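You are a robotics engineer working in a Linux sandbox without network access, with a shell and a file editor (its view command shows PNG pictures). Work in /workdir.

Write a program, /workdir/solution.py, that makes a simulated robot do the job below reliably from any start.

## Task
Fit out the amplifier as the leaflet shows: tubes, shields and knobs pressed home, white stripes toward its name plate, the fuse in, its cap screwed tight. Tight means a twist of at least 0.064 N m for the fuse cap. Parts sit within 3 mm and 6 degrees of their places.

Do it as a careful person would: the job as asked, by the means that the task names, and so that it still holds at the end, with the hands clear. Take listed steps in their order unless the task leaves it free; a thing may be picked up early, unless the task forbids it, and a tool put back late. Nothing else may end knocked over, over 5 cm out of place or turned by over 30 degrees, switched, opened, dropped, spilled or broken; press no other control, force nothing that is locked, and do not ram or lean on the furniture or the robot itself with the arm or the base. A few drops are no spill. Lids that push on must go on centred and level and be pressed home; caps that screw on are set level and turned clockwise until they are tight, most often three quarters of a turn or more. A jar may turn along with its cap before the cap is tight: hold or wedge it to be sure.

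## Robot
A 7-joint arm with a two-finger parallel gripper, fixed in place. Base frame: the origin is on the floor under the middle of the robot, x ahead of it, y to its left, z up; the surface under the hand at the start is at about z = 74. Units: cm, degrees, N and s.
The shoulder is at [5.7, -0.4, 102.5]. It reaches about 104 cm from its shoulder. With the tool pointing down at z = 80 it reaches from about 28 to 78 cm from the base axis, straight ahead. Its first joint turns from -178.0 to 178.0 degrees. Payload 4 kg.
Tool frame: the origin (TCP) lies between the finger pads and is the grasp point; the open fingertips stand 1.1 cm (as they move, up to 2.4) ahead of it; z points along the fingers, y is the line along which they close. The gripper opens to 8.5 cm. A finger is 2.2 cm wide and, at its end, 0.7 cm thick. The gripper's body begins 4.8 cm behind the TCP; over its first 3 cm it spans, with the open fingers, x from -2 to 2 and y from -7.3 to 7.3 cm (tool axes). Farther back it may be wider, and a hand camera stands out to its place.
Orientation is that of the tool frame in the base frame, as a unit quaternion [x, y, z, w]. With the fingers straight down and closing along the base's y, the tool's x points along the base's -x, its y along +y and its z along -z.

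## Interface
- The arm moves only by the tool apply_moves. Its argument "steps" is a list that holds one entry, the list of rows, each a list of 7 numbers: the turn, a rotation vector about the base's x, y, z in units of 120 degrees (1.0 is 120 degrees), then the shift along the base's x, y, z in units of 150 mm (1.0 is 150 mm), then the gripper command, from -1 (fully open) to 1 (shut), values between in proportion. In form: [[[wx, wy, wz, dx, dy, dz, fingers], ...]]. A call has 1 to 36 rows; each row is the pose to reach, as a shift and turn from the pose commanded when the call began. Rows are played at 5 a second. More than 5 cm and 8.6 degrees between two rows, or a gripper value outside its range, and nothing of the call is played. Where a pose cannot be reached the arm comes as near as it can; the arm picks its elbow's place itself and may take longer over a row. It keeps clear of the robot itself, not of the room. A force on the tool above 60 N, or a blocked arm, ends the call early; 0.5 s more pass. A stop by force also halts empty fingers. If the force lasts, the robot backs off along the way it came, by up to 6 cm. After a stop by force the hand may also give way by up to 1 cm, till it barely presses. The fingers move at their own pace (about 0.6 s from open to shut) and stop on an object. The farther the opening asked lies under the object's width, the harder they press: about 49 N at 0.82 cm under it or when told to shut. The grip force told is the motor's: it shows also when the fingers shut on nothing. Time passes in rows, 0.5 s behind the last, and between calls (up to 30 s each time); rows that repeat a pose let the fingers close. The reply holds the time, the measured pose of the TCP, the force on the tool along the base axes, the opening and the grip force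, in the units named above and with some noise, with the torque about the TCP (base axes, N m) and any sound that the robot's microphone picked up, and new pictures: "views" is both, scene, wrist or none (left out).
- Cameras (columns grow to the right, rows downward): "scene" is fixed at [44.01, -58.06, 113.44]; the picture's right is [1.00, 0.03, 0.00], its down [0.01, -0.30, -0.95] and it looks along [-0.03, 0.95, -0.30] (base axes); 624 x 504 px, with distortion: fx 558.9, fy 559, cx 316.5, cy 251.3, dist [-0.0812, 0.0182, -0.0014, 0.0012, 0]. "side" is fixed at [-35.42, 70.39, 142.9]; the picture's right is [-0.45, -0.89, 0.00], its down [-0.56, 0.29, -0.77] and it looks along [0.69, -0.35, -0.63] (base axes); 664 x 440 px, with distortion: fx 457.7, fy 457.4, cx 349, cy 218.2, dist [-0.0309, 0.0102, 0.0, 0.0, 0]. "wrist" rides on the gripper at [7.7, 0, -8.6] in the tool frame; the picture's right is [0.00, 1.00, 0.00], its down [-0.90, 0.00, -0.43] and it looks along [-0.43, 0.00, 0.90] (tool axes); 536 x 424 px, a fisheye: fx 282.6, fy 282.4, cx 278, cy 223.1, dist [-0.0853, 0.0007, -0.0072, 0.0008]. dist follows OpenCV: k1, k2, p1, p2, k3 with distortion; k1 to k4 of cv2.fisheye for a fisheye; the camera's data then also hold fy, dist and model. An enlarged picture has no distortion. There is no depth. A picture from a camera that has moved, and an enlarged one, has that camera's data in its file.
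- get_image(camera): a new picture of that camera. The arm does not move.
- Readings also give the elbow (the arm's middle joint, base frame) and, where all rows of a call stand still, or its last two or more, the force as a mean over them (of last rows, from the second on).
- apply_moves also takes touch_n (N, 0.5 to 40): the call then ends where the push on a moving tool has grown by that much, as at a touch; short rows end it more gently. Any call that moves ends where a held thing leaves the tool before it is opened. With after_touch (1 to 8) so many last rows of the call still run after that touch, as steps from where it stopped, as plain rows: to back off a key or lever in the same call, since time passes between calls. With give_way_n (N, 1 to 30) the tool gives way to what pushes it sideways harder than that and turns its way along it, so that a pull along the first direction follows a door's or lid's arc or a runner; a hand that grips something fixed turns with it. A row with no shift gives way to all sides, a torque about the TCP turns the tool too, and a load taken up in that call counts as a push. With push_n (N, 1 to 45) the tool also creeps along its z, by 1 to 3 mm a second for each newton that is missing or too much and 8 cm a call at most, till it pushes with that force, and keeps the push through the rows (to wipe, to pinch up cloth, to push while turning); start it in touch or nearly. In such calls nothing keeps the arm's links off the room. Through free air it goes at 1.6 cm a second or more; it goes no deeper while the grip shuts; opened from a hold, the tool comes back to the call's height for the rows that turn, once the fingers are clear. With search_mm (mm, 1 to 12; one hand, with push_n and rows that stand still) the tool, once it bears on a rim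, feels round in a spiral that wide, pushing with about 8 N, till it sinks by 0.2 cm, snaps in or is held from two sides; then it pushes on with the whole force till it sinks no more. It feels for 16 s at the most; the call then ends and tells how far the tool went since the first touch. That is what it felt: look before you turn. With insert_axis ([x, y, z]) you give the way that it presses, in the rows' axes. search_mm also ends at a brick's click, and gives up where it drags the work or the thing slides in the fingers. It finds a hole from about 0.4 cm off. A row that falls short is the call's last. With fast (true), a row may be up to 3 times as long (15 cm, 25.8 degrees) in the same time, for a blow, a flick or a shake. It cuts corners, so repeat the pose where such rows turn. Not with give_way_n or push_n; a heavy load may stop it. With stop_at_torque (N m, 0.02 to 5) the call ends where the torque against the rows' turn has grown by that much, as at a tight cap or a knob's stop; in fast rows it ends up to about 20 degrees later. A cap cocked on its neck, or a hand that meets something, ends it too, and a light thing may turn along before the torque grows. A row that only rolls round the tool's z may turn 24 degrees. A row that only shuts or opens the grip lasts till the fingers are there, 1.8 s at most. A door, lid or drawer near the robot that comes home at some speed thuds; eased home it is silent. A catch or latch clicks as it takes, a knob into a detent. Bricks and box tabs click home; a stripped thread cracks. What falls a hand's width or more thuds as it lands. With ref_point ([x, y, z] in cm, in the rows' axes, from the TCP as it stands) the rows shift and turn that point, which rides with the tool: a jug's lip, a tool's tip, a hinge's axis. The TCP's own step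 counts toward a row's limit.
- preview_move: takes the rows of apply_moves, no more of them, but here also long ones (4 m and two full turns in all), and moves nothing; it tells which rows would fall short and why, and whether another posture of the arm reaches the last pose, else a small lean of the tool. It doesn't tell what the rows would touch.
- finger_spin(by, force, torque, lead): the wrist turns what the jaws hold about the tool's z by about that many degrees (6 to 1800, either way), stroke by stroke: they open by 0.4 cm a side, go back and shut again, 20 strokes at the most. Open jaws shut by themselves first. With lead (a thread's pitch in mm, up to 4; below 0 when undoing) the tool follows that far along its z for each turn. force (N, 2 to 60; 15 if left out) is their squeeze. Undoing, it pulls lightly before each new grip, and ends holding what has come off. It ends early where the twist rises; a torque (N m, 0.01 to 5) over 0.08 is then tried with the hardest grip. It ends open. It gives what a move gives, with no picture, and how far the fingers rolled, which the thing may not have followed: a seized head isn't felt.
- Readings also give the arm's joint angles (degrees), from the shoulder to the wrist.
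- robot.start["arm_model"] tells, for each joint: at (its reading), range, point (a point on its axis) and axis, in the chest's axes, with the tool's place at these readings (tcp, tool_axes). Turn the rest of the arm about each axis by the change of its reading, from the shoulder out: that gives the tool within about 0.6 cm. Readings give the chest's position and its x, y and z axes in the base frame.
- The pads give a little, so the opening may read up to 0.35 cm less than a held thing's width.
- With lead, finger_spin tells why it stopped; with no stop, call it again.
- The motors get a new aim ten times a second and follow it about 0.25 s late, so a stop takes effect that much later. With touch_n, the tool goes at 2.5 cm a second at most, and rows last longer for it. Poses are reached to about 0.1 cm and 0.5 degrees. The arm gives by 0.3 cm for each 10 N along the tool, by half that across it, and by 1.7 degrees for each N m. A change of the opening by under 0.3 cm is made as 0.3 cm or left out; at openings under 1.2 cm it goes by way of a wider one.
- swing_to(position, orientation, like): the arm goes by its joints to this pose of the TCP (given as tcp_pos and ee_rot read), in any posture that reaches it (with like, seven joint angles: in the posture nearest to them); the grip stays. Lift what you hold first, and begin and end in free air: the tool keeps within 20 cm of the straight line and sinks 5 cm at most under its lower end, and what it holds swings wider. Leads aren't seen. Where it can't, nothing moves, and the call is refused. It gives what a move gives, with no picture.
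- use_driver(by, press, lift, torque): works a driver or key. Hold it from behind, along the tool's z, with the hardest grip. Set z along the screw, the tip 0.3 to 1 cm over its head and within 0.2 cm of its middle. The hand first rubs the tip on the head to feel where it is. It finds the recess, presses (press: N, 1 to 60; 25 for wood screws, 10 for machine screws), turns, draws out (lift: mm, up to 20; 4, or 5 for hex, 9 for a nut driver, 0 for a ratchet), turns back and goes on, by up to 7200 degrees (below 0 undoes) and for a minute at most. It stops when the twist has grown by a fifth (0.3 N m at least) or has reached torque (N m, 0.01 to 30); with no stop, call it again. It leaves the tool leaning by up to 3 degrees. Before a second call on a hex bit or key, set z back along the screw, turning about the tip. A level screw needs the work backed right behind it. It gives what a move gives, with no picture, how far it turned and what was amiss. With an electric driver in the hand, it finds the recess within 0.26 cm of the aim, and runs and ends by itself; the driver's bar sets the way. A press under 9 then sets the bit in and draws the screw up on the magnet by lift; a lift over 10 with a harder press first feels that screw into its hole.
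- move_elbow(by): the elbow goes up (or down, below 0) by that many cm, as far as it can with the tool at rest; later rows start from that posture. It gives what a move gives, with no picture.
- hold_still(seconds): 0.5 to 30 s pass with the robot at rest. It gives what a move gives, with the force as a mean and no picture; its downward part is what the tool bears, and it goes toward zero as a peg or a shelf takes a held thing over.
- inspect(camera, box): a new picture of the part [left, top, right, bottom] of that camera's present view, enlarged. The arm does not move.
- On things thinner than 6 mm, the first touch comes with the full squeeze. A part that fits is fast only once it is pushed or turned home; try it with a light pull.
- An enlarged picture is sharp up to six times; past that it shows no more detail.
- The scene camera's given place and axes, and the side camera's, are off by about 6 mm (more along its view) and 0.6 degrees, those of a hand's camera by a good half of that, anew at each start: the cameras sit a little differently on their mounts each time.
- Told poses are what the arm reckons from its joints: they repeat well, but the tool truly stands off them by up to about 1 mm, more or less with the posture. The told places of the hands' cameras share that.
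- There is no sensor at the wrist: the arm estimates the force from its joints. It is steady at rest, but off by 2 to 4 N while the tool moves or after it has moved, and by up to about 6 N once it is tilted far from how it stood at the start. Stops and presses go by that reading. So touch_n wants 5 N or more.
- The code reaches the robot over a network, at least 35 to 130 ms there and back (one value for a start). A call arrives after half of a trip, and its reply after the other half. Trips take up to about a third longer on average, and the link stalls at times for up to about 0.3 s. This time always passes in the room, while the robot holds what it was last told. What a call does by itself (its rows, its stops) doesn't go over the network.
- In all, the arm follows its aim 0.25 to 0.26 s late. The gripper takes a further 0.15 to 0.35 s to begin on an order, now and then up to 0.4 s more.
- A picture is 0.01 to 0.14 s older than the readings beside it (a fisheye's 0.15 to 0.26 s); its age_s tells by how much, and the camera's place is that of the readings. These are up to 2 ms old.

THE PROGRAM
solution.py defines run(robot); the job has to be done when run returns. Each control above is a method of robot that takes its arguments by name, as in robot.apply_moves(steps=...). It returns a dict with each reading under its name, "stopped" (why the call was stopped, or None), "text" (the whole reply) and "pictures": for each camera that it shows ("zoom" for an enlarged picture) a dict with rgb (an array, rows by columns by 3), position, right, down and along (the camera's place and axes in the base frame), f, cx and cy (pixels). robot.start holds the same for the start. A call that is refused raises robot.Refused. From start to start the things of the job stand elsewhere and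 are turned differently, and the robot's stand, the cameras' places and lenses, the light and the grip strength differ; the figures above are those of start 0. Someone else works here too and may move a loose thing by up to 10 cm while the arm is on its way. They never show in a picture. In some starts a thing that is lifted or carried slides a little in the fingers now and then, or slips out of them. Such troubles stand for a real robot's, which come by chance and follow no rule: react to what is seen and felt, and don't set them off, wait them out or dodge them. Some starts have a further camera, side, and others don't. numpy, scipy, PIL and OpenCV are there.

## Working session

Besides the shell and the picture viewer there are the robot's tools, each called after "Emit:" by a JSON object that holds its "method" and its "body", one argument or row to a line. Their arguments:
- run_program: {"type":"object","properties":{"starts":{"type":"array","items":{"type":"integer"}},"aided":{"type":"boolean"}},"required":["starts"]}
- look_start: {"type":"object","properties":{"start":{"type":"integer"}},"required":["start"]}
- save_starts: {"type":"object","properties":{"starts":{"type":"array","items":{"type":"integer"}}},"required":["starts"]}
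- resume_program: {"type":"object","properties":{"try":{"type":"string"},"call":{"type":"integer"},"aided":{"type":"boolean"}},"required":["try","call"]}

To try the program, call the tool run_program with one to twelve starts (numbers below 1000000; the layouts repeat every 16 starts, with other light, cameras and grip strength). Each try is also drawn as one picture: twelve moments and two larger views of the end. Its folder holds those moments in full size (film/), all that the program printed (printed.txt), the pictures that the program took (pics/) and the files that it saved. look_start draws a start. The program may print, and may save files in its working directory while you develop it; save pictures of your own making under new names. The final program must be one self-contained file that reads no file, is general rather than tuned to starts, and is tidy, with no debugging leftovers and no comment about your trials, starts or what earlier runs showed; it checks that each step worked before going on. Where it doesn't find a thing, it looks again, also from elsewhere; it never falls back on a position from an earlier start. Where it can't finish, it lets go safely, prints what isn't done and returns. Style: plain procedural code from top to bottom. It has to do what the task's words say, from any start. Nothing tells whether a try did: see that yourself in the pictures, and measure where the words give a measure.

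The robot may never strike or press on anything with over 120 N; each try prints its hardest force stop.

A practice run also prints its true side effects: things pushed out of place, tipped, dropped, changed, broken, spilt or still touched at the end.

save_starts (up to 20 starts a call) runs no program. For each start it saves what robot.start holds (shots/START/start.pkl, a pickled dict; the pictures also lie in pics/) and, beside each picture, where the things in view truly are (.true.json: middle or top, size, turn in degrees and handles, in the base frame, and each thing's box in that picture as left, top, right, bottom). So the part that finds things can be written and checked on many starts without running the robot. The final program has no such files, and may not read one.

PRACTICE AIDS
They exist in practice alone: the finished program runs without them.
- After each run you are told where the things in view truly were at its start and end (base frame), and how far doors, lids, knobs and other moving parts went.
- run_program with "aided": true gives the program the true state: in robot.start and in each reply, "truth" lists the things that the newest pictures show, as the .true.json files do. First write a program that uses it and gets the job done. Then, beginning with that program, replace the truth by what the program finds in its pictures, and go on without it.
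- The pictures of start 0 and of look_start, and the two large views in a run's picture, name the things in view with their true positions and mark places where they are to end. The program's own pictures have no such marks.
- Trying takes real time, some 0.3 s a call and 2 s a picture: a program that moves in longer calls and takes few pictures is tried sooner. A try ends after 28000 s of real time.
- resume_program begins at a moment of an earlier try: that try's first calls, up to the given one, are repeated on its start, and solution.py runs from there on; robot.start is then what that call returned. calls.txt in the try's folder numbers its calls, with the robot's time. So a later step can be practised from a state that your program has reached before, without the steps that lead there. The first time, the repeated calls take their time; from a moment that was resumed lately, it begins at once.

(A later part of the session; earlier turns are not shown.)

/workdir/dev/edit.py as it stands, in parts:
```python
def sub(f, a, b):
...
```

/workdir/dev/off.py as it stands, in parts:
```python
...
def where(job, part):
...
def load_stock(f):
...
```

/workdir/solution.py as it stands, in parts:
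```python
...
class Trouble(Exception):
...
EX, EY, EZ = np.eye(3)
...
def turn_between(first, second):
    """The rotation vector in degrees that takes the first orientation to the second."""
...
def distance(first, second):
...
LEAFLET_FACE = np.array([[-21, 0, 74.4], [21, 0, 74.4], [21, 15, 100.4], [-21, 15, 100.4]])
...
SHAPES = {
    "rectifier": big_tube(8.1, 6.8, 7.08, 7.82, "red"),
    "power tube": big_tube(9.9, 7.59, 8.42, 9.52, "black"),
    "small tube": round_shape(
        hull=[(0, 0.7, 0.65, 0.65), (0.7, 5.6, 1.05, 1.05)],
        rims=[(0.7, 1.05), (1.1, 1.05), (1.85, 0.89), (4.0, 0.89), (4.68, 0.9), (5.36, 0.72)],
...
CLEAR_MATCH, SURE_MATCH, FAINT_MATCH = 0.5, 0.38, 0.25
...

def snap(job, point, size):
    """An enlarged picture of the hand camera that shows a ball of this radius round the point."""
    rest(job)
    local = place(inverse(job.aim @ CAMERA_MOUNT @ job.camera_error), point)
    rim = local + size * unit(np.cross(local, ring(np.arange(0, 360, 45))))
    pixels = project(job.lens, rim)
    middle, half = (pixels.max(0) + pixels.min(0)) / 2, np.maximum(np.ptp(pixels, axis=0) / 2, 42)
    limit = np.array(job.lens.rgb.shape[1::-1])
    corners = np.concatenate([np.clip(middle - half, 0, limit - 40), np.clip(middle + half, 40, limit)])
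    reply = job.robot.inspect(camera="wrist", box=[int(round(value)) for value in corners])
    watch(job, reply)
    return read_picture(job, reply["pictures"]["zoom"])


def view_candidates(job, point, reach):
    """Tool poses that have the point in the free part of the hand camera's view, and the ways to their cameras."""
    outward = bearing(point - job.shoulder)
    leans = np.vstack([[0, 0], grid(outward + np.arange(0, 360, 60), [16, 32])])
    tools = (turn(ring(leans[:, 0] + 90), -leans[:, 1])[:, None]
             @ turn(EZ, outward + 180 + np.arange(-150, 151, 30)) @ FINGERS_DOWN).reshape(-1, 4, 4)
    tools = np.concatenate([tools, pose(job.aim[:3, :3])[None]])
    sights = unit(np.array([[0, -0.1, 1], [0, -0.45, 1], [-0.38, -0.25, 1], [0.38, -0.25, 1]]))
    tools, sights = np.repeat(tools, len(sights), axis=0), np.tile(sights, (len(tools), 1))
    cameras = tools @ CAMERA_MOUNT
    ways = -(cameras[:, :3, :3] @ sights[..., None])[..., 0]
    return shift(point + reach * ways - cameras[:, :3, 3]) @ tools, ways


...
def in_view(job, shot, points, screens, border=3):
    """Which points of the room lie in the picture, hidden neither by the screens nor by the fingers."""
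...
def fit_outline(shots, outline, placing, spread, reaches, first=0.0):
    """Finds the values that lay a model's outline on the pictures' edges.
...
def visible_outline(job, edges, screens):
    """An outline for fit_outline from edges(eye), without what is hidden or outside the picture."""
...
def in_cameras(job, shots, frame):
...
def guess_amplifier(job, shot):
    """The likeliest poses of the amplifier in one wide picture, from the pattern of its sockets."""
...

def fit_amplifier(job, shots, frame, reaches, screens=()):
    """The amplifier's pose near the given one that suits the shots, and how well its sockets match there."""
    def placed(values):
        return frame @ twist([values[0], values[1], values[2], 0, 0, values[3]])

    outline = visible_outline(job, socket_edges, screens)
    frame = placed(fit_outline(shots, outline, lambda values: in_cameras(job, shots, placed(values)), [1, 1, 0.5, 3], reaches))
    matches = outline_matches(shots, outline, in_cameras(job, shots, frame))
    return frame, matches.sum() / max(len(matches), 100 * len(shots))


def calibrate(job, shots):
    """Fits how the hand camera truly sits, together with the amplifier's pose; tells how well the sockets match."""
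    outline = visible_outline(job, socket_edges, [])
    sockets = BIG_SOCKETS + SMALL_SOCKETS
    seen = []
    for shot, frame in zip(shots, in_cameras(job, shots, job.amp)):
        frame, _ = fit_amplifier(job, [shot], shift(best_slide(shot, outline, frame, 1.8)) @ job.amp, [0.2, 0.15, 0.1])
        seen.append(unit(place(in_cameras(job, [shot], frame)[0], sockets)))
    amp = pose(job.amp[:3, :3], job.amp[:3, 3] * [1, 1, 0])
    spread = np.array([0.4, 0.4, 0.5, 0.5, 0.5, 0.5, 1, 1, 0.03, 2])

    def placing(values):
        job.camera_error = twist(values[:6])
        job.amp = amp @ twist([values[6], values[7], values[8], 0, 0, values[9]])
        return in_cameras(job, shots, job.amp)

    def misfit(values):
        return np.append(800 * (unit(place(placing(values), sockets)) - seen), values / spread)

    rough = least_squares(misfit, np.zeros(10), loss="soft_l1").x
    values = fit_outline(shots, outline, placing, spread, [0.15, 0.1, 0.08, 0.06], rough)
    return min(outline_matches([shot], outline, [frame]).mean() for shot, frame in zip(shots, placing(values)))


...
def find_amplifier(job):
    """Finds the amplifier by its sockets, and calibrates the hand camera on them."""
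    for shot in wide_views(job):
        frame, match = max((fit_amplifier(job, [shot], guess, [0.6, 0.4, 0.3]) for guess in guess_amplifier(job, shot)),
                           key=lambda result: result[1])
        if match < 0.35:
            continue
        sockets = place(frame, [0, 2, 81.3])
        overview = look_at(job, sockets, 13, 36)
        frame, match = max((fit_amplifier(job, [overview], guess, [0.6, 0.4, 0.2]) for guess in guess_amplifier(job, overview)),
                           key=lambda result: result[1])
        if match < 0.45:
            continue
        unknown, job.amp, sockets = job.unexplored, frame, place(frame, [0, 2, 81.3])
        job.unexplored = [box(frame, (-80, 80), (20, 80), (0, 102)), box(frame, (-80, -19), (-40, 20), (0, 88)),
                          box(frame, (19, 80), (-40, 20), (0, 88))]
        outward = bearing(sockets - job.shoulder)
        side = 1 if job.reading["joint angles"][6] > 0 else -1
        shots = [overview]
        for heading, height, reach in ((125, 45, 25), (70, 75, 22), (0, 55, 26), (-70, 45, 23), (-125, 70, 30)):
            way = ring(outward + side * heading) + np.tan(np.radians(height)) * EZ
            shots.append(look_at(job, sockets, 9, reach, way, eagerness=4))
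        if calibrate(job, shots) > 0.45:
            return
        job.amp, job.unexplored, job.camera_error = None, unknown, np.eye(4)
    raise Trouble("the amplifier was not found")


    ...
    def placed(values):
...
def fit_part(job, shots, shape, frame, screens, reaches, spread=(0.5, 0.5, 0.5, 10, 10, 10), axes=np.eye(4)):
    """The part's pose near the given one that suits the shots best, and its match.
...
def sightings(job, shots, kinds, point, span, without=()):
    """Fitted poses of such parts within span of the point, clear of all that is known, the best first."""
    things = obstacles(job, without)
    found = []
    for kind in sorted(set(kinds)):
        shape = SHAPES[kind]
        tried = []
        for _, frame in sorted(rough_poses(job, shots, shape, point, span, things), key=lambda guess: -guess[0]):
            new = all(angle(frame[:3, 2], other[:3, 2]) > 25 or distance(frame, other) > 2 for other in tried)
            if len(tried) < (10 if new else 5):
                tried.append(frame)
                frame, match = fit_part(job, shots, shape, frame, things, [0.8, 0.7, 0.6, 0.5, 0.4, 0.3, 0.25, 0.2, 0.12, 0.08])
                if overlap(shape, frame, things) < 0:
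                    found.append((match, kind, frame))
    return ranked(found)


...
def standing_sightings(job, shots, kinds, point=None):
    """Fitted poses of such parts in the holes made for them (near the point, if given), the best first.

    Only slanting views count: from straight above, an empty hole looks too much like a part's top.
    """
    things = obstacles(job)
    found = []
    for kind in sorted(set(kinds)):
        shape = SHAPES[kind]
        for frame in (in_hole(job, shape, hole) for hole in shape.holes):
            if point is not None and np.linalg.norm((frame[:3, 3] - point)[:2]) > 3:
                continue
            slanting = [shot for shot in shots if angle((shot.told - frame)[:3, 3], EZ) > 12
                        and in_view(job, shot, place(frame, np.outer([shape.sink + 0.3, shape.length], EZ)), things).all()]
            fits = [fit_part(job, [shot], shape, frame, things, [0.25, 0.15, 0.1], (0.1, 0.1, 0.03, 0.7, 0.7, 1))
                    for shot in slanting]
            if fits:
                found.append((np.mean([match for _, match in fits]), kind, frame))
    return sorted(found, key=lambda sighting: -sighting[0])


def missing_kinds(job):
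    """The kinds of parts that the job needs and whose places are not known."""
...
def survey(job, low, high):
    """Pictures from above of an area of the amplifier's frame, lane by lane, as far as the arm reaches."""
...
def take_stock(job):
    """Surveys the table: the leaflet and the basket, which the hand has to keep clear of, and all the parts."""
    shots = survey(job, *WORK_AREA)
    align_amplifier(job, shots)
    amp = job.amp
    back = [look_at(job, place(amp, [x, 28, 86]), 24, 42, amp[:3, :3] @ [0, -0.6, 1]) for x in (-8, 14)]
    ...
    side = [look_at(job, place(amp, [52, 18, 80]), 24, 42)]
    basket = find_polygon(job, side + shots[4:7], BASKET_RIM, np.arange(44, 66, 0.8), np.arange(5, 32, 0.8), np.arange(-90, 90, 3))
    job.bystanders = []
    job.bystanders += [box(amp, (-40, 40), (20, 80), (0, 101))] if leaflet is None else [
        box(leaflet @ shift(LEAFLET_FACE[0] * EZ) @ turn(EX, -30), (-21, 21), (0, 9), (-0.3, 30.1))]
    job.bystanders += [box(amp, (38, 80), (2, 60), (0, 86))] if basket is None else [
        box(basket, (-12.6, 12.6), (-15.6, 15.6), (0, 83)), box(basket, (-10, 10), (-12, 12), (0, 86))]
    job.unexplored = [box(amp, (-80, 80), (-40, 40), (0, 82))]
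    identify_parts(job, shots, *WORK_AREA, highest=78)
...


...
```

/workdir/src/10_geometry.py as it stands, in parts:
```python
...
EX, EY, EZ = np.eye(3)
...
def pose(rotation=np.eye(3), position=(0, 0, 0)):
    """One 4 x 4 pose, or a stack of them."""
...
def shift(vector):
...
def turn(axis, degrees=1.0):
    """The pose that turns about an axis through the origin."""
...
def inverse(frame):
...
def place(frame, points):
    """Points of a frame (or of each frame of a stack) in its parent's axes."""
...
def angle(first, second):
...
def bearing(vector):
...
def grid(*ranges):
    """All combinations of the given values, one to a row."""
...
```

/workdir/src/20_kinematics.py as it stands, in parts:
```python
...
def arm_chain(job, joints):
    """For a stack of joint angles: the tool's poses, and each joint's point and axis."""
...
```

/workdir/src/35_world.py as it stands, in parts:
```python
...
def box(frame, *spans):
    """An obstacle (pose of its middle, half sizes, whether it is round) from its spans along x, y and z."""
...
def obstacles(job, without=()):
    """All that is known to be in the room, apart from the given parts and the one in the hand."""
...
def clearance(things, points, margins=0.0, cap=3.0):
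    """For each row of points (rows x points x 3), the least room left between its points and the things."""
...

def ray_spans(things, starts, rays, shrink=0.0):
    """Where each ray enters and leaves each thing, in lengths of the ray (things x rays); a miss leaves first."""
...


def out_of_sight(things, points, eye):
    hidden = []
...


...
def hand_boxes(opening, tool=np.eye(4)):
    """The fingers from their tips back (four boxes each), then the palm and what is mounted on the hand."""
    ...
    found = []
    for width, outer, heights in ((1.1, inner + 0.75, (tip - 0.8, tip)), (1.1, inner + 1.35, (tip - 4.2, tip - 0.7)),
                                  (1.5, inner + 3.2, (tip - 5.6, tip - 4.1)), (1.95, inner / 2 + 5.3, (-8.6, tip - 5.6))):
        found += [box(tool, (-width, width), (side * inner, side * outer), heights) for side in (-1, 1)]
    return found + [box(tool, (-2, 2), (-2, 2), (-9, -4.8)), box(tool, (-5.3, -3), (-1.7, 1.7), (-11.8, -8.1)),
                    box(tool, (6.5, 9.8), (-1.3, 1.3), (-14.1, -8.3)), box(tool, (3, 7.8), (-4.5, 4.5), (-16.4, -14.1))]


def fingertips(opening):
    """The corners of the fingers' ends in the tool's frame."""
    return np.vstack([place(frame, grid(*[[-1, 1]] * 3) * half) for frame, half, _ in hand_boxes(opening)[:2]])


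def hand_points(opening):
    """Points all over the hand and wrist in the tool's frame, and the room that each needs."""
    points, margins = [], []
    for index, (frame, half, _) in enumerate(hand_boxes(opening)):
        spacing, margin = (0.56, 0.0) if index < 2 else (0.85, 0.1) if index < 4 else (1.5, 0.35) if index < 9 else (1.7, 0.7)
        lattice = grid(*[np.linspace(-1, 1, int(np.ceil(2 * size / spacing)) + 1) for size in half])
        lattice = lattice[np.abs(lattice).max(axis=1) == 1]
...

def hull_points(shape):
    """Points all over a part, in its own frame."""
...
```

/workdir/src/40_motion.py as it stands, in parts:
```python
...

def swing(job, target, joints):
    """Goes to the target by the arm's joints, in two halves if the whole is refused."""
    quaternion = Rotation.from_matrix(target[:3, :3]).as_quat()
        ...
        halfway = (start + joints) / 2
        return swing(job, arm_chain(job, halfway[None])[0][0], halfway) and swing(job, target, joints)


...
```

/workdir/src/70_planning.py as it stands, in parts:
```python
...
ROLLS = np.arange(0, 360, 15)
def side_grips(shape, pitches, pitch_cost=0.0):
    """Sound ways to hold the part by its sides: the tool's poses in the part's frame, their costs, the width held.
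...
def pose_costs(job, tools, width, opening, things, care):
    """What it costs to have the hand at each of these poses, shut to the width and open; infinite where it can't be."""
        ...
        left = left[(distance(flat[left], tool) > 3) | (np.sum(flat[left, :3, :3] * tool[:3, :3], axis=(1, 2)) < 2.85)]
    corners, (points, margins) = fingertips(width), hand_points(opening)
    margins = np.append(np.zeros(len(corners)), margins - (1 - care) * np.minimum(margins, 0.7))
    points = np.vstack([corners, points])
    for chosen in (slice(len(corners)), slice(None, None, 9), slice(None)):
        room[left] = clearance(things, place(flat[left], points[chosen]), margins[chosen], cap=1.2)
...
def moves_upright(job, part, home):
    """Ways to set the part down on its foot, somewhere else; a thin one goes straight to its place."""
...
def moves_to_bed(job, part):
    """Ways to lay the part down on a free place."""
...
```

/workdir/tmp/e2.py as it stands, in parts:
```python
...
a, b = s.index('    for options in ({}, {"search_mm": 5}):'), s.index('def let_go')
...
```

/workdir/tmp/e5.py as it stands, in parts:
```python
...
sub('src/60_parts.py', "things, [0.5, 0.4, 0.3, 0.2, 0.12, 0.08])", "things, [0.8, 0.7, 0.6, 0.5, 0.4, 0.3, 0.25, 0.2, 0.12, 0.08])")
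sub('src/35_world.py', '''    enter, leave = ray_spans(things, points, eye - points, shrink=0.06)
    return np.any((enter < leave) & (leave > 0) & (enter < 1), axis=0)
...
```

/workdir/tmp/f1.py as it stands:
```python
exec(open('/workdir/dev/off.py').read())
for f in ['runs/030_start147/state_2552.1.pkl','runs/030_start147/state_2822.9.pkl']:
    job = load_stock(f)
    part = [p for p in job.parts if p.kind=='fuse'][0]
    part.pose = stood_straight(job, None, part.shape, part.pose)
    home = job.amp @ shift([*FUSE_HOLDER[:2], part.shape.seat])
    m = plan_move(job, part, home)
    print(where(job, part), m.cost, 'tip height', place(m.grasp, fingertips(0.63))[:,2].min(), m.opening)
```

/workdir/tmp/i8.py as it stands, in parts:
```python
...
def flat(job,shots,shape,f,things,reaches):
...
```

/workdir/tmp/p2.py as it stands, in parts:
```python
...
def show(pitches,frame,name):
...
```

```bash
cd /workdir && cp -r src tmp/src_030 && cat > tmp/e1.py <<'E'
exec(open('/workdir/dev/edit.py').read())
sub('src/40_motion.py', '''def swing(job, target, joints):
    """Goes to the target by the arm's joints, in two halves if the whole is refused."""''', '''def swing(job, target, joints, splits=3):
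    """Goes to the target by the arm's joints, in two halves if the whole is refused; tells whether it got there."""''')
sub('src/40_motion.py', '''        return swing(job, arm_chain(job, halfway[None])[0][0], halfway) and swing(job, target, joints)
''', '''        return (splits > 0 and swing(job, arm_chain(job, halfway[None])[0][0], halfway, splits - 1)
                and swing(job, target, joints, splits - 1))
''')
sub('src/35_world.py', '''    """The corners of the fingers' ends in the tool's frame."""
    return np.vstack([place(frame, grid(*[[-1, 1]] * 3) * half) for frame, half, _ in hand_boxes(opening)[:2]])''',
'''    """Points on the edges of the fingers' ends in the tool's frame."""
    lattice = grid([-1, 0, 1], [-1, 1], [-1, 1])
    return np.vstack([place(frame, lattice * half) for frame, half, _ in hand_boxes(opening)[:2]])''')
sub('src/70_planning.py', '''    corners, (points, margins) = fingertips(width), hand_points(opening)
    margins = np.append(np.zeros(len(corners)), margins - (1 - care) * np.minimum(margins, 0.7))
    points = np.vstack([corners, points])
    for chosen in (slice(len(corners)), slice(None, None, 9), slice(None)):''', '''    tips, (points, margins) = fingertips(width), hand_points(opening)
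    margins = np.append(np.zeros(len(tips)), margins - (1 - care) * np.minimum(margins, 0.7))
    points = np.vstack([tips, points])
    for chosen in (slice(len(tips)), slice(None, None, 9), slice(None)):''')
E
python3 tmp/e1.py && python3 tmp/f1.py; awk '/DROPPED knob/{p=1} p' runs/030_start156/log.txt | grep -v "seen \[.*\] \[\]" | cut -c1-190 | head -30; ls runs/030_start156/*.pkl | tail -20
```

```text
foot [31.5, -7.5, 75.2] tilt 0.0 az 0 spin 0.0 4.890413137084119 tip height 2.3166666666666664 1.73
foot [31.35, -6.35, 76.25] tilt 0.0 az 0 spin 45.0 4.859317449134392 tip height 2.3166666666666664 1.73
1687.5 DROPPED knob foot [-0.73, 20.2, 74.06] tilt 0.0 az 0 spin -6.4 [-0.6  1.1  1.2]
1687.5 TROUBLE knob dropped on purpose
1702.7 seen [-8.1 21.7 75. ] [('knob', np.float64(0.66)), ('knob', np.float64(0.45)), ('knob', np.float64(0.45)), ('knob', np.float64(0.44)), ('knob', np.float64(0.43)), ('knob', np.float64(
1702.7 listed [('knob', 'foot [-8.73, 20.7, 75.28] tilt 99.9 az 74 spin -112.4')]
1702.7 combed 0 []
1713.3 located knob 0.77 0.05
1713.3 stripe [ 1.32 -0.02 12.34]
1713.3 foot [25.61, -5.5, 75.17] tilt 0.0 az 0 spin -95.4
1713.3       truth: off [ 0.05 -0.03 -0.02] tilt 0 0 yaw 175 175.0
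1713.3 move: pitch 0 cost 4.0 open 1.1 to [ 7.  -7.2 80.5] tilt 0
1728.0 last look 0.66 [0.04 0.02 0.  ] [ 0. -0. -0.]
1728.0       truth: off [ 0.09 -0.   -0.01] tilt 0 0 yaw 175 175.0
1733.2 shut 2.08 49.8 [0.5, -0.9, -0.1] [ 0.03 -0.06  0.02]
1735.4       truth: off [ 0.02  0.   -0.05] tilt 0 0 yaw 175 175.0
1735.4 held 0.47 foot [-0.   -0.01 -0.02] turn [-0. -0.  0.]
1743.0       truth: off [ 0.05  0.01 -0.1 ] tilt 0 0 yaw -90 -90.0
1743.0 held 0.7 foot [ 0.   -0.   -0.01] turn [-0.  0. -0.]
1749.3 touch [6.99, -7.15, 80.55] F [0.2, 0.5, -0.5] T [-0.05, 0.0, 0.17] gap 2.08 stop: stopped in row 20: the force on the tool changed by as much as was asked; the commanded pose now lies
1751.0 push 14 [6.98, -7.14, 80.53] F [-2.9, 0.2, 13.8] T [-0.06, 0.08, 0.14] gap 2.08 stop: None []
1752.8 push 22 [6.98, -7.14, 80.52] F [-4.9, 0.1, 23.3] T [-0.07, 0.1, 0.17] gap 2.08 stop: None []
1754.6 push 30 [6.98, -7.15, 80.24] F [-4.5, -0.1, 27.7] T [-0.06, 0.13, 0.13] gap 2.08 stop: None ['heard: snap']
1756.1 unloaded [7.0, -7.14, 80.25] F [0.5, 0.7, 2.2] T [-0.21, -0.05, 0.17] gap 2.08 stop: None []
1769.2 stripe [ 1.23 -0.01  8.1 ]
1769.2 check 0.71 [ 0.01  0.02 -0.01] 0.2 foot [7.01, -7.19, 80.49] tilt 0.0 az 0 spin 0.1
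1769.2 ===== knob (13.5, -7.2, 81.75)
1788.1 located knob 0.59 0.09
1788.1 stripe [0.24 0.08 2.81]
1788.1 foot [-8.73, 20.69, 75.38] tilt 100.0 az 75 spin 164.4
1788.1       truth: off [ 0.01 -0.03  0.12] tilt 100 100 yaw 74 -131.0
1788.1 TROUBLE there is no way to take the knob
runs/030_start156/state_1629.9.pkl
runs/030_start156/state_1656.8.pkl
runs/030_start156/state_1702.7.pkl
runs/030_start156/state_1769.2.pkl
runs/030_start156/state_1792.3.pkl
runs/030_start156/state_1805.4.pkl
runs/030_start156/state_1818.4.pkl
runs/030_start156/state_1831.8.pkl
runs/030_start156/state_1845.1.pkl
runs/030_start156/state_1858.6.pkl
runs/030_start156/state_1872.0.pkl
runs/030_start156/state_1885.5.pkl
runs/030_start156/state_1898.7.pkl
runs/030_start156/state_1912.1.pkl
runs/030_start156/state_1925.4.pkl
runs/030_start156/state_1938.7.pkl
runs/030_start156/state_1952.2.pkl
runs/030_start156/state_1965.7.pkl
runs/030_start156/state_1979.1.pkl
runs/030_start156/stock.pkl
```

```bash
cd /workdir && cat > tmp/f2.py <<'E'
exec(open('/workdir/dev/off.py').read())
job = load_stock('runs/030_start156/state_1792.3.pkl')
part = [p for p in job.parts if p.kind=='knob' and not p.fitted][0]
print(where(job, part))
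for b in job.bystanders: print((inverse(job.amp) @ b[0])[:3,3], b[1])
print('clear of bystanders', clearance(job.bystanders, place(part.pose, hull_points(part.shape))[None]))
home = job.amp @ shift([13.5,-7.2, part.shape.seat])
t=time.time()
print('up', [m.cost for m in moves_upright(job, part, home)])
mb = moves_to_bed(job, part)
print('bed', [m.cost for m in mb], time.time()-t)
grips = side_grips(part.shape, [45, 60, 75, 90, 105, 120, 135])
kinds, kc, width = grips
level = bearing(part.pose[2])
grasps = turn(EZ, ROLLS)[None] @ kinds[:, None]
tools = part.pose @ turn(EZ, level) @ grasps
for name, things in (('all', obstacles(job,[part])), ('nobyst', [t for t in obstacles(job,[part]) if not any(t is b for b in job.bystanders)]), ('none', [])):
    c = pose_costs(job, tools, width, width+0.55, things, 0.3)
    print(name, np.isfinite(c).sum(), c.min())
print(np.unique(np.round(angle(kinds[:, :3, 2], -EZ))), len(kinds))
E
python3 tmp/f2.py; ls runs/030_start156/pics | tail -5
```

```text
foot [-8.73, 20.69, 75.38] tilt 100.0 az 75 spin 164.4
[-6.35 34.85 85.05] [21.   4.5 15.2]
[53.   19.92 41.5 ] [12.6 15.6 41.5]
[53.   19.92 43.  ] [10. 12. 43.]
clear of bystanders [0.91]
up []
bed [] 0.3196120262145996
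all 0 inf
nobyst 15 0.7366007179781525
none 60 0.42674633575458853
[ 45.  60.  75.  90. 105.] 44
984_zoom.png
987_zoom.json
987_zoom.png
993_zoom.json
993_zoom.png
```

```bash
cd /workdir && cat > final.sh <<'E'
#!/bin/bash
# final.sh -> solution.py without the dev lines
cd /workdir; cat src/*.py | grep -vE '^\s*(log|state|record|watch|keep)\(' | python3 -c "import sys; open('solution.py','w').write(sys.stdin.read().rstrip()+'\n')"
python3 -m py_compile solution.py
E
chmod +x final.sh && ./final.sh && wc solution.py && python3 -m pyflakes solution.py 2>&1 | head; grep -nE "\b(log|state|record|watch|keep|where|open|pickle)\(" solution.py | grep -v "np\.\(log\|where\)("; awk 'length>120' solution.py | wc -l;  awk 'length>130' solution.py | wc -l; awk 'length>120 {print FILENAME":"FNR": "length}' solution.py | awk -F': ' '{print $2}' | sort -n | uniq -c | tr '\n' ';'
```

```text
 1970 12270 98760 solution.py
python3.13: No module named pyflakes
32
5
      3 121;      6 122;      5 123;      1 124;      2 125;      3 126;      4 127;      3 128;      2 131;      1 132;      1 133;      1 135;
```

```bash
cd /workdir && awk 'length>120 {print FNR": "$0}' solution.py; cat > tmp/unused.py <<'E'
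import ast, sys, re, builtins
src = open('/workdir/solution.py').read(); tree = ast.parse(src)
loads = [n.id for n in ast.walk(tree) if isinstance(n, ast.Name) and isinstance(n.ctx, ast.Load)]
top = set()
for n in tree.body:
    names = [n.name] if isinstance(n, (ast.FunctionDef, ast.ClassDef)) else [a.asname or a.name for a in n.names] if isinstance(n, (ast.Import, ast.ImportFrom)) else [t.id for x in getattr(n, 'targets', []) for t in ast.walk(x) if isinstance(t, ast.Name)]
    top |= set(names)
    for name in names:
        if name not in loads: print('unused top-level', name)
for f in tree.body:
    if isinstance(f, ast.FunctionDef):
        st = {n.id for n in ast.walk(f) if isinstance(n, ast.Name) and isinstance(n.ctx, ast.Store)} | {n.arg for n in ast.walk(f) if isinstance(n, ast.arg)} | {n.name for n in ast.walk(f) if isinstance(n, (ast.FunctionDef, ast.ExceptHandler))}
        ld = {n.id for n in ast.walk(f) if isinstance(n, ast.Name) and isinstance(n.ctx, ast.Load)}
        un = st - ld - {'_', f.name}
        if un: print(f.name, 'unused', un)
        und = ld - st - top - set(dir(builtins))
        if und: print(f.name, 'UNDEFINED', und)
        sh = (st - {f.name}) & top
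        if sh: print(f.name, 'shadows', sh)
attrs = set(re.findall(r'job\.(\w+)', src)); print(sorted(attrs))
E
python3 tmp/unused.py
```

```text
226:         sides=[(0, 3.2, 0.305, 0.305), (0.62, 2.58, 0.04, 0.04)], opaque=[(0, 0.62, 0.31, 0.31), (2.58, 3.2, 0.31, 0.31)],
243: HOLDER = round_shape(hull=[(-1.8, -1.45, 1.1, 1.1), (-1.45, 0, 0.68, 0.68)], rims=[(-1.8, 1.1), (-1.45, 1.1), (0, 0.68), (0, 0.46)])
244: SHAFT = round_shape(hull=[(-1.55, -1.35, 0.6, 0.6), (-1.35, 0, 0.3, 0.3)], rims=[(-1.35, 0.295)], sides=[(-1.35, -0.25, 0.295, 0.295)])
361:                                   (1.5, inner + 3.2, (tip - 5.6, tip - 4.1)), (1.95, inner / 2 + 5.3, (-8.6, tip - 5.6))):
377:         spacing, margin = (0.56, 0.0) if index < 2 else (0.85, 0.1) if index < 4 else (1.5, 0.35) if index < 9 else (1.7, 0.7)
429:     """Keeps a reading, its sounds, and the pose that the arm now aims at: where it stands, unless it got to the given one."""
455:         rows = np.column_stack([turn_between(job.aim, now) / 120, (now - job.aim)[:, :3, 3] / 15, np.full(count, fingers)])
871:     frame = placed(fit_outline(shots, outline, lambda values: in_cameras(job, shots, placed(values)), [1, 1, 0.5, 3], reaches))
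919:         frame, match = max((fit_amplifier(job, [overview], guess, [0.6, 0.4, 0.2]) for guess in guess_amplifier(job, overview)),
939:     """Refines the amplifier's turn about its sockets on the tops of the tube rack and the fuse block, far out on its board."""
1056:     """The part's pose and match in one shot: near the first of these poses, unless another suits better by the margin."""
1099:     """For each way of resting, the free spots where the part passes near the point and suits the shots best: (match, pose)."""
1141:                 frame, match = fit_part(job, shots, shape, frame, things, [0.8, 0.7, 0.6, 0.5, 0.4, 0.3, 0.25, 0.2, 0.12, 0.08])
1196:                         and in_view(job, shot, place(frame, np.outer([shape.sink + 0.3, shape.length], EZ)), things).all()]
1280:                     sure = [seen for seen in sightings(job, close, missing_kinds(job), spot, 1.6) if seen[0] > SURE_MATCH]
1293:     leaflet = find_polygon(job, back + shots[-4:-1], LEAFLET_FACE, np.arange(-30, 30), np.arange(15, 34, 0.7), np.arange(-24, 25, 2))
1295:     basket = find_polygon(job, side + shots[4:7], BASKET_RIM, np.arange(44, 66, 0.8), np.arange(5, 32, 0.8), np.arange(-90, 90, 3))
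1312:     """Looks closely all round where the missing parts were lost, since a small or faint one hardly shows in a survey."""
1360:     """Spins the part's pose to where the shots show its stripe, or else to the middle of the side that they don't show."""
1373:     """The pose of a standing part set plumb, and spun to the middle line of the stripe on its top if it has one there."""
1406:     cost = 3 / (contact + 0.01) + 0.5 / choices[:, 2] * np.sin(np.radians(choices[:, 0])) ** 2 + pitch_cost * choices[:, 0]
1446:         cost[left] = strain + 0.5 / room[left] + (angle(flat[left, :3, 2], -EZ) / 50) ** 2 + 4 * np.abs(flat[left, 2, 1])
1451:     """For each goal (cost, pose) that the part can be brought to, spun about its axis, the cheapest move; best first."""
1469:                 found.append(SimpleNamespace(cost=total.min(), grasp=turn(EZ, level) @ grasps[usable][kind, first], width=width,
1508:     return [(np.hypot(*frame[:2, 3]) / 20, frame) for frame in frames if all(distance(frame, other) > 2.5 for other in others)]
1563:     """The part's next move, or None: home if it stands upright, else onto its foot, else to lie where it can be stood up."""
1647:     frame, match = refit(job, shot, shape, shift(slides) @ part.pose, obstacles(job, [part]), (0.15, 0.15, 0.02, 0.3, 0.3, 3))
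1671:     """The held part's pose and match in the shot. It slides most easily along the fingers; other slips are tried last."""
1673:     for slips, margin in ((grid([0], slides, [0]), 0.07), (grid(np.arange(-0.9, 0.91, 0.15), slides, np.arange(-24, 25, 6)), 0.2)):
1703:     """Sets the held part plumb over its foot, since feeling for a hole leaves it leaning; tells whether it is down in it."""
1838:     frame, match = fit_part(job, [shot], SHAPES[part.kind], home, screens, [0.3, 0.2, 0.1, 0.06], (0.1, 0.1, 0.1, 1, 1, 1))
1853:     tops = [other.pose[2, 3] + other.shape.length for other in job.parts if other.fitted and distance(other.pose, home) < 2]
unused top-level run
hull_drums shadows {'lower'}
ray_spans shadows {'middle'}
hull_points shadows {'lower'}
swing unused {None}
snap shadows {'middle'}
self_hidden shadows {'lower'}
round_outline shadows {'lower'}
socket_edges unused {'eye'}
align_amplifier unused {'eye'}
find_polygon unused {'eye'}
painted_spots shadows {'lower'}
rough_poses shadows {'lower'}
['aim', 'amp', 'arm', 'at_rest', 'bystanders', 'camera_error', 'chest', 'heard', 'held', 'in_hand', 'lens', 'losses', 'lost_near', 'offsets', 'opening', 'parts', 'reading', 'refused', 'robot', 'shoulder', 'troubled', 'unexplored']
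```

```bash
cd /workdir && grep -n "splits" src/40_motion.py && grep -n "lattice = grid(\[-1, 0, 1\]" src/35_world.py && cat > tmp/e2.py <<'E'
exec(open('/workdir/dev/edit.py').read())
import re
S, W, M, V, A, P, T, L, H, F = ('src/' + n + '.py' for n in '30_shapes 35_world 40_motion 50_vision 55_amplifier 60_parts 65_stripes 70_planning 80_handling 85_fitting'.split())
sub(S, '''(0.62, 2.58, 0.04, 0.04)], opaque=[''', '''(0.62, 2.58, 0.04, 0.04)],
        opaque=[''')
sub(S, '''(-1.45, 0, 0.68, 0.68)], rims=[''', '''(-1.45, 0, 0.68, 0.68)],
                     rims=[''')
sub(S, '''rims=[(-1.35, 0.295)], sides=[''', '''rims=[(-1.35, 0.295)],
                    sides=[''')
sub(W, '''    for width, outer, heights in ((1.1, inner + 0.75, (tip - 0.8, tip)), (1.1, inner + 1.35, (tip - 4.2, tip - 0.7)),
                                  (1.5, inner + 3.2, (tip - 5.6, tip - 4.1)), (1.95, inner / 2 + 5.3, (-8.6, tip - 5.6))):
''', '''    for width, outer, heights in ((1.1, inner + 0.75, (tip - 0.8, tip)),
                                  (1.1, inner + 1.35, (tip - 4.2, tip - 0.7)),
                                  (1.5, inner + 3.2, (tip - 5.6, tip - 4.1)),
                                  (1.95, inner / 2 + 5.3, (-8.6, tip - 5.6))):
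''')
sub(W, '''    for index, (frame, half, _) in enumerate(hand_boxes(opening)):
        spacing, margin = (0.56, 0.0) if index < 2 else (0.85, 0.1) if index < 4 else (1.5, 0.35) if index < 9 else (1.7, 0.7)
''', '''    fineness = [(0.56, 0.0)] * 2 + [(0.85, 0.1)] * 2 + [(1.5, 0.35)] * 5 + [(1.7, 0.7)] * 3
    for (frame, half, _), (spacing, margin) in zip(hand_boxes(opening), fineness):
''')
s = open(W).read(); a = s.index('def ray_spans'); b = s.index('def out_of_sight')
open(W, 'w').write(s[:a] + re.sub(r'\bmiddle\b', 'midway', s[a:b]) + s[b:])
s = open(V).read(); a = s.index('def snap('); b = s.index('def view_candidates')
open(V, 'w').write(s[:a] + re.sub(r'\bmiddle\b', 'centre', s[a:b]) + s[b:])
for f in (H, F):
    s = open(f).read(); open(f, 'w').write(re.sub(r'\blower\(job', 'bring_down(job', s))
sub(M, '''Keeps a reading, its sounds, and the pose that the arm now aims at: where it stands, unless it got to the given one.''',
       '''Keeps a reading, its sounds, and the arm's aim: where it stands, unless it got to the given one.''')
sub(M, '''        rows = np.column_stack([turn_between(job.aim, now) / 120, (now - job.aim)[:, :3, 3] / 15, np.full(count, fingers)])
''', '''        turns, shifts = turn_between(job.aim, now) / 120, (now - job.aim)[:, :3, 3] / 15
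        rows = np.column_stack([turns, shifts, np.full(count, fingers)])
''')
sub(A, '''    frame = placed(fit_outline(shots, outline, lambda values: in_cameras(job, shots, placed(values)), [1, 1, 0.5, 3], reaches))
''', '''    frame = placed(fit_outline(shots, outline, lambda values: in_cameras(job, shots, placed(values)),
                               [1, 1, 0.5, 3], reaches))
''')
sub(A, '''        frame, match = max((fit_amplifier(job, [shot], guess, [0.6, 0.4, 0.3]) for guess in guess_amplifier(job, shot)),
                           key=lambda result: result[1])
''', '''        frame, match = spot_amplifier(job, shot, [0.6, 0.4, 0.3])
''')
sub(A, '''        frame, match = max((fit_amplifier(job, [overview], guess, [0.6, 0.4, 0.2]) for guess in guess_amplifier(job, overview)),
                           key=lambda result: result[1])
''', '''        frame, match = spot_amplifier(job, overview, [0.6, 0.4, 0.2])
''')
sub(A, '''def calibrate(job, shots):''', '''def spot_amplifier(job, shot, reaches):
    """The amplifier's pose that suits one picture best, and its match."""
    fits = [fit_amplifier(job, [shot], guess, reaches) for guess in guess_amplifier(job, shot)]
    return max(fits, key=lambda fit: fit[1])


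def calibrate(job, shots):''')
sub(A, '''def fit_amplifier(job, shots, frame, reaches, screens=()):''', '''def fit_amplifier(job, shots, frame, reaches):''')
sub(A, '''visible_outline(job, socket_edges, screens)''', '''visible_outline(job, socket_edges, [])''')
sub(A, '''Refines the amplifier's turn about its sockets on the tops of the tube rack and the fuse block, far out on its board.''',
       '''Refines the amplifier's turn about its sockets on the tube rack and the fuse block, far out on its board.''')
sub(P, '''The part's pose and match in one shot: near the first of these poses, unless another suits better by the margin.''',
       '''The part's pose and match in one shot: near the first of these poses, unless another wins by the margin.''')
sub(P, '''For each way of resting, the free spots where the part passes near the point and suits the shots best: (match, pose).''',
       '''For each way of resting, the free spots near the point where the part suits the shots best: (match, pose).''')
sub(P, '''    things = obstacles(job, without)
    found = []
    for kind in sorted(set(kinds)):
        shape = SHAPES[kind]
        tried = []''', '''    things, reaches = obstacles(job, without), [0.8, 0.7, 0.6, 0.5, 0.4, 0.3, 0.25, 0.2, 0.12, 0.08]
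    found = []
    for kind in sorted(set(kinds)):
        shape = SHAPES[kind]
        tried = []''')
sub(P, '''fit_part(job, shots, shape, frame, things, [0.8, 0.7, 0.6, 0.5, 0.4, 0.3, 0.25, 0.2, 0.12, 0.08])''', '''fit_part(job, shots, shape, frame, things, reaches)''')
sub(P, '''            slanting = [shot for shot in shots if angle((shot.told - frame)[:3, 3], EZ) > 12
                        and in_view(job, shot, place(frame, np.outer([shape.sink + 0.3, shape.length], EZ)), things).all()]
''', '''            ends = place(frame, np.outer([shape.sink + 0.3, shape.length], EZ))
            slanting = [shot for shot in shots
                        if angle((shot.told - frame)[:3, 3], EZ) > 12 and in_view(job, shot, ends, things).all()]
''')
sub(P, '''                    sure = [seen for seen in sightings(job, close, missing_kinds(job), spot, 1.6) if seen[0] > SURE_MATCH]
''', '''                    sure = [seen for seen in sightings(job, close, missing_kinds(job), spot, 1.6)
                            if seen[0] > SURE_MATCH]
''')
sub(P, '''LEAFLET_FACE, np.arange(-30, 30),''', '''LEAFLET_FACE,
                           np.arange(-30, 30),''')
sub(P, '''BASKET_RIM, np.arange(44, 66, 0.8),''', '''BASKET_RIM,
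                          np.arange(44, 66, 0.8),''')
sub(P, '''    job.bystanders = []
    job.bystanders += [box(amp, (-40, 40), (20, 80), (0, 101))] if leaflet is None else [
        box(leaflet @ shift(LEAFLET_FACE[0] * EZ) @ turn(EX, -30), (-21, 21), (0, 9), (-0.3, 30.1))]
    job.bystanders += [box(amp, (38, 80), (2, 60), (0, 86))] if basket is None else [
        box(basket, (-12.6, 12.6), (-15.6, 15.6), (0, 83)), box(basket, (-10, 10), (-12, 12), (0, 86))]
''', '''    if leaflet is None:
        job.bystanders = [box(amp, (-40, 40), (20, 80), (0, 101))]
    else:
        job.bystanders = [box(leaflet @ shift(LEAFLET_FACE[0] * EZ) @ turn(EX, -30), (-21, 21), (0, 9), (-0.3, 30.1))]
    if basket is None:
        job.bystanders += [box(amp, (38, 80), (2, 60), (0, 86))]
    else:
        job.bystanders += [box(basket, (-12.6, 12.6), (-15.6, 15.6), (0, 83)),
                           box(basket, (-10, 10), (-12, 12), (0, 86))]
''')
sub(P, '''Looks closely all round where the missing parts were lost, since a small or faint one hardly shows in a survey.''',
       '''Looks closely all round where the missing parts were lost, since a small one hardly shows in a survey.''')
sub(T, '''Spins the part's pose to where the shots show its stripe, or else to the middle of the side that they don't show.''',
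       '''Spins the part's pose to where the shots show its stripe, or else to the side that they don't show.''')
sub(T, '''The pose of a standing part set plumb, and spun to the middle line of the stripe on its top if it has one there.''',
       '''The pose of a standing part set plumb, and spun to the middle line of the stripe on its top, if any.''')
sub(L, '''    cost = 3 / (contact + 0.01) + 0.5 / choices[:, 2] * np.sin(np.radians(choices[:, 0])) ** 2 + pitch_cost * choices[:, 0]
''', '''    pitch, depth = choices[:, 0], choices[:, 2]
    cost = 3 / (contact + 0.01) + 0.5 / depth * np.sin(np.radians(pitch)) ** 2 + pitch_cost * pitch
''')
sub(L, '''        cost[left] = strain + 0.5 / room[left] + (angle(flat[left, :3, 2], -EZ) / 50) ** 2 + 4 * np.abs(flat[left, 2, 1])
''', '''        lean = (angle(flat[left, :3, 2], -EZ) / 50) ** 2 + 4 * np.abs(flat[left, 2, 1])
        cost[left] = strain + 0.5 / room[left] + lean
''')
sub(L, '''For each goal (cost, pose) that the part can be brought to, spun about its axis, the cheapest move; best first.''',
       '''The cheapest move to each goal (cost, pose) that the part can reach, spun about its axis; the best first.''')
sub(L, '''                found.append(SimpleNamespace(cost=total.min(), grasp=turn(EZ, level) @ grasps[usable][kind, first], width=width,
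                                             opening=width + gap, goal=goal @ turn(EZ, spins[first, last])))
''', '''                found.append(SimpleNamespace(cost=total.min(), width=width, opening=width + gap,
                                             grasp=turn(EZ, level) @ grasps[usable][kind, first],
                                             goal=goal @ turn(EZ, spins[first, last])))
''')
sub(L, '''frame) for frame in frames if all(distance(frame, other) > 2.5 for other in others)]''', '''frame) for frame in frames
            if all(distance(frame, other) > 2.5 for other in others)]''')
sub(L, '''The part's next move, or None: home if it stands upright, else onto its foot, else to lie where it can be stood up.''',
       '''The part's next move, or None: home if it is upright, else onto its foot, else to where it can be stood up.''')
sub(H, '''obstacles(job, [part]), (0.15, 0.15, 0.02, 0.3, 0.3, 3))''', '''obstacles(job, [part]),
                         (0.15, 0.15, 0.02, 0.3, 0.3, 3))''')
sub(H, '''The held part's pose and match in the shot. It slides most easily along the fingers; other slips are tried last.''',
       '''The held part's pose and match in the shot. It slides most easily along the fingers, so that is tried first.''')
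sub(H, '''    for slips, margin in ((grid([0], slides, [0]), 0.07), (grid(np.arange(-0.9, 0.91, 0.15), slides, np.arange(-24, 25, 6)), 0.2)):
''', '''    for slips, margin in ((grid([0], slides, [0]), 0.07),
                          (grid(np.arange(-0.9, 0.91, 0.15), slides, np.arange(-24, 25, 6)), 0.2)):
''')
sub(H, '''Sets the held part plumb over its foot, since feeling for a hole leaves it leaning; tells whether it is down in it.''',
       '''Sets the held part plumb, since feeling for a hole leaves it leaning; tells whether it is down in the hole.''')
sub(F, '''home, screens, [0.3, 0.2, 0.1, 0.06], (0.1, 0.1, 0.1, 1, 1, 1))''', '''home, screens, [0.3, 0.2, 0.1, 0.06],
                            (0.1, 0.1, 0.1, 1, 1, 1))''')
sub(F, '''for other in job.parts if other.fitted and distance(other.pose, home) < 2]''', '''for other in job.parts
            if other.fitted and distance(other.pose, home) < 2]''')
E
cp -r src tmp/src_031a && python3 tmp/e2.py && ./final.sh && awk 'length>120 {print FNR": "$0}' solution.py; python3 tmp/unused.py; python3 tmp/f1.py
python3 - <<'E'
import glob, numpy as np
def load(d):
    g = {}
    for f in sorted(glob.glob(d + '/*.py')): exec(open(f).read(), g)
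    return g
a, b = load('/workdir/tmp/src_031a'), load('/workdir/src')
for o in (0.6, 3, 8.5):
    print([np.array_equal(x, y) for x, y in zip(a['hand_points'](o), b['hand_points'](o))], len(b['hand_boxes'](o)))
E
```

```text
80:def swing(job, target, joints, splits=3):
91:        return (splits > 0 and swing(job, arm_chain(job, halfway[None])[0][0], halfway, splits - 1)
92:                and swing(job, target, joints, splits - 1))
108:    lattice = grid([-1, 0, 1], [-1, 1], [-1, 1])
unused top-level run
swing unused {None}
socket_edges unused {'eye'}
align_amplifier unused {'eye'}
find_polygon unused {'eye'}
['aim', 'amp', 'arm', 'at_rest', 'bystanders', 'camera_error', 'chest', 'heard', 'held', 'in_hand', 'lens', 'losses', 'lost_near', 'offsets', 'opening', 'parts', 'reading', 'refused', 'robot', 'shoulder', 'troubled', 'unexplored']
foot [31.5, -7.5, 75.2] tilt 0.0 az 0 spin 0.0 4.890413137084119 tip height 2.3166666666666664 1.73
foot [31.35, -6.35, 76.25] tilt 0.0 az 0 spin 45.0 4.859317449134392 tip height 2.3166666666666664 1.73
[True, True] 12
[True, True] 12
[True, True] 12
```

```bash
cd /workdir && cp -r src tmp/src_031 && cp solution.py tmp/final_031.py && md5sum solution.py
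```

```text
f79811e91d72e76e67c19161ac4f30d8  solution.py
```

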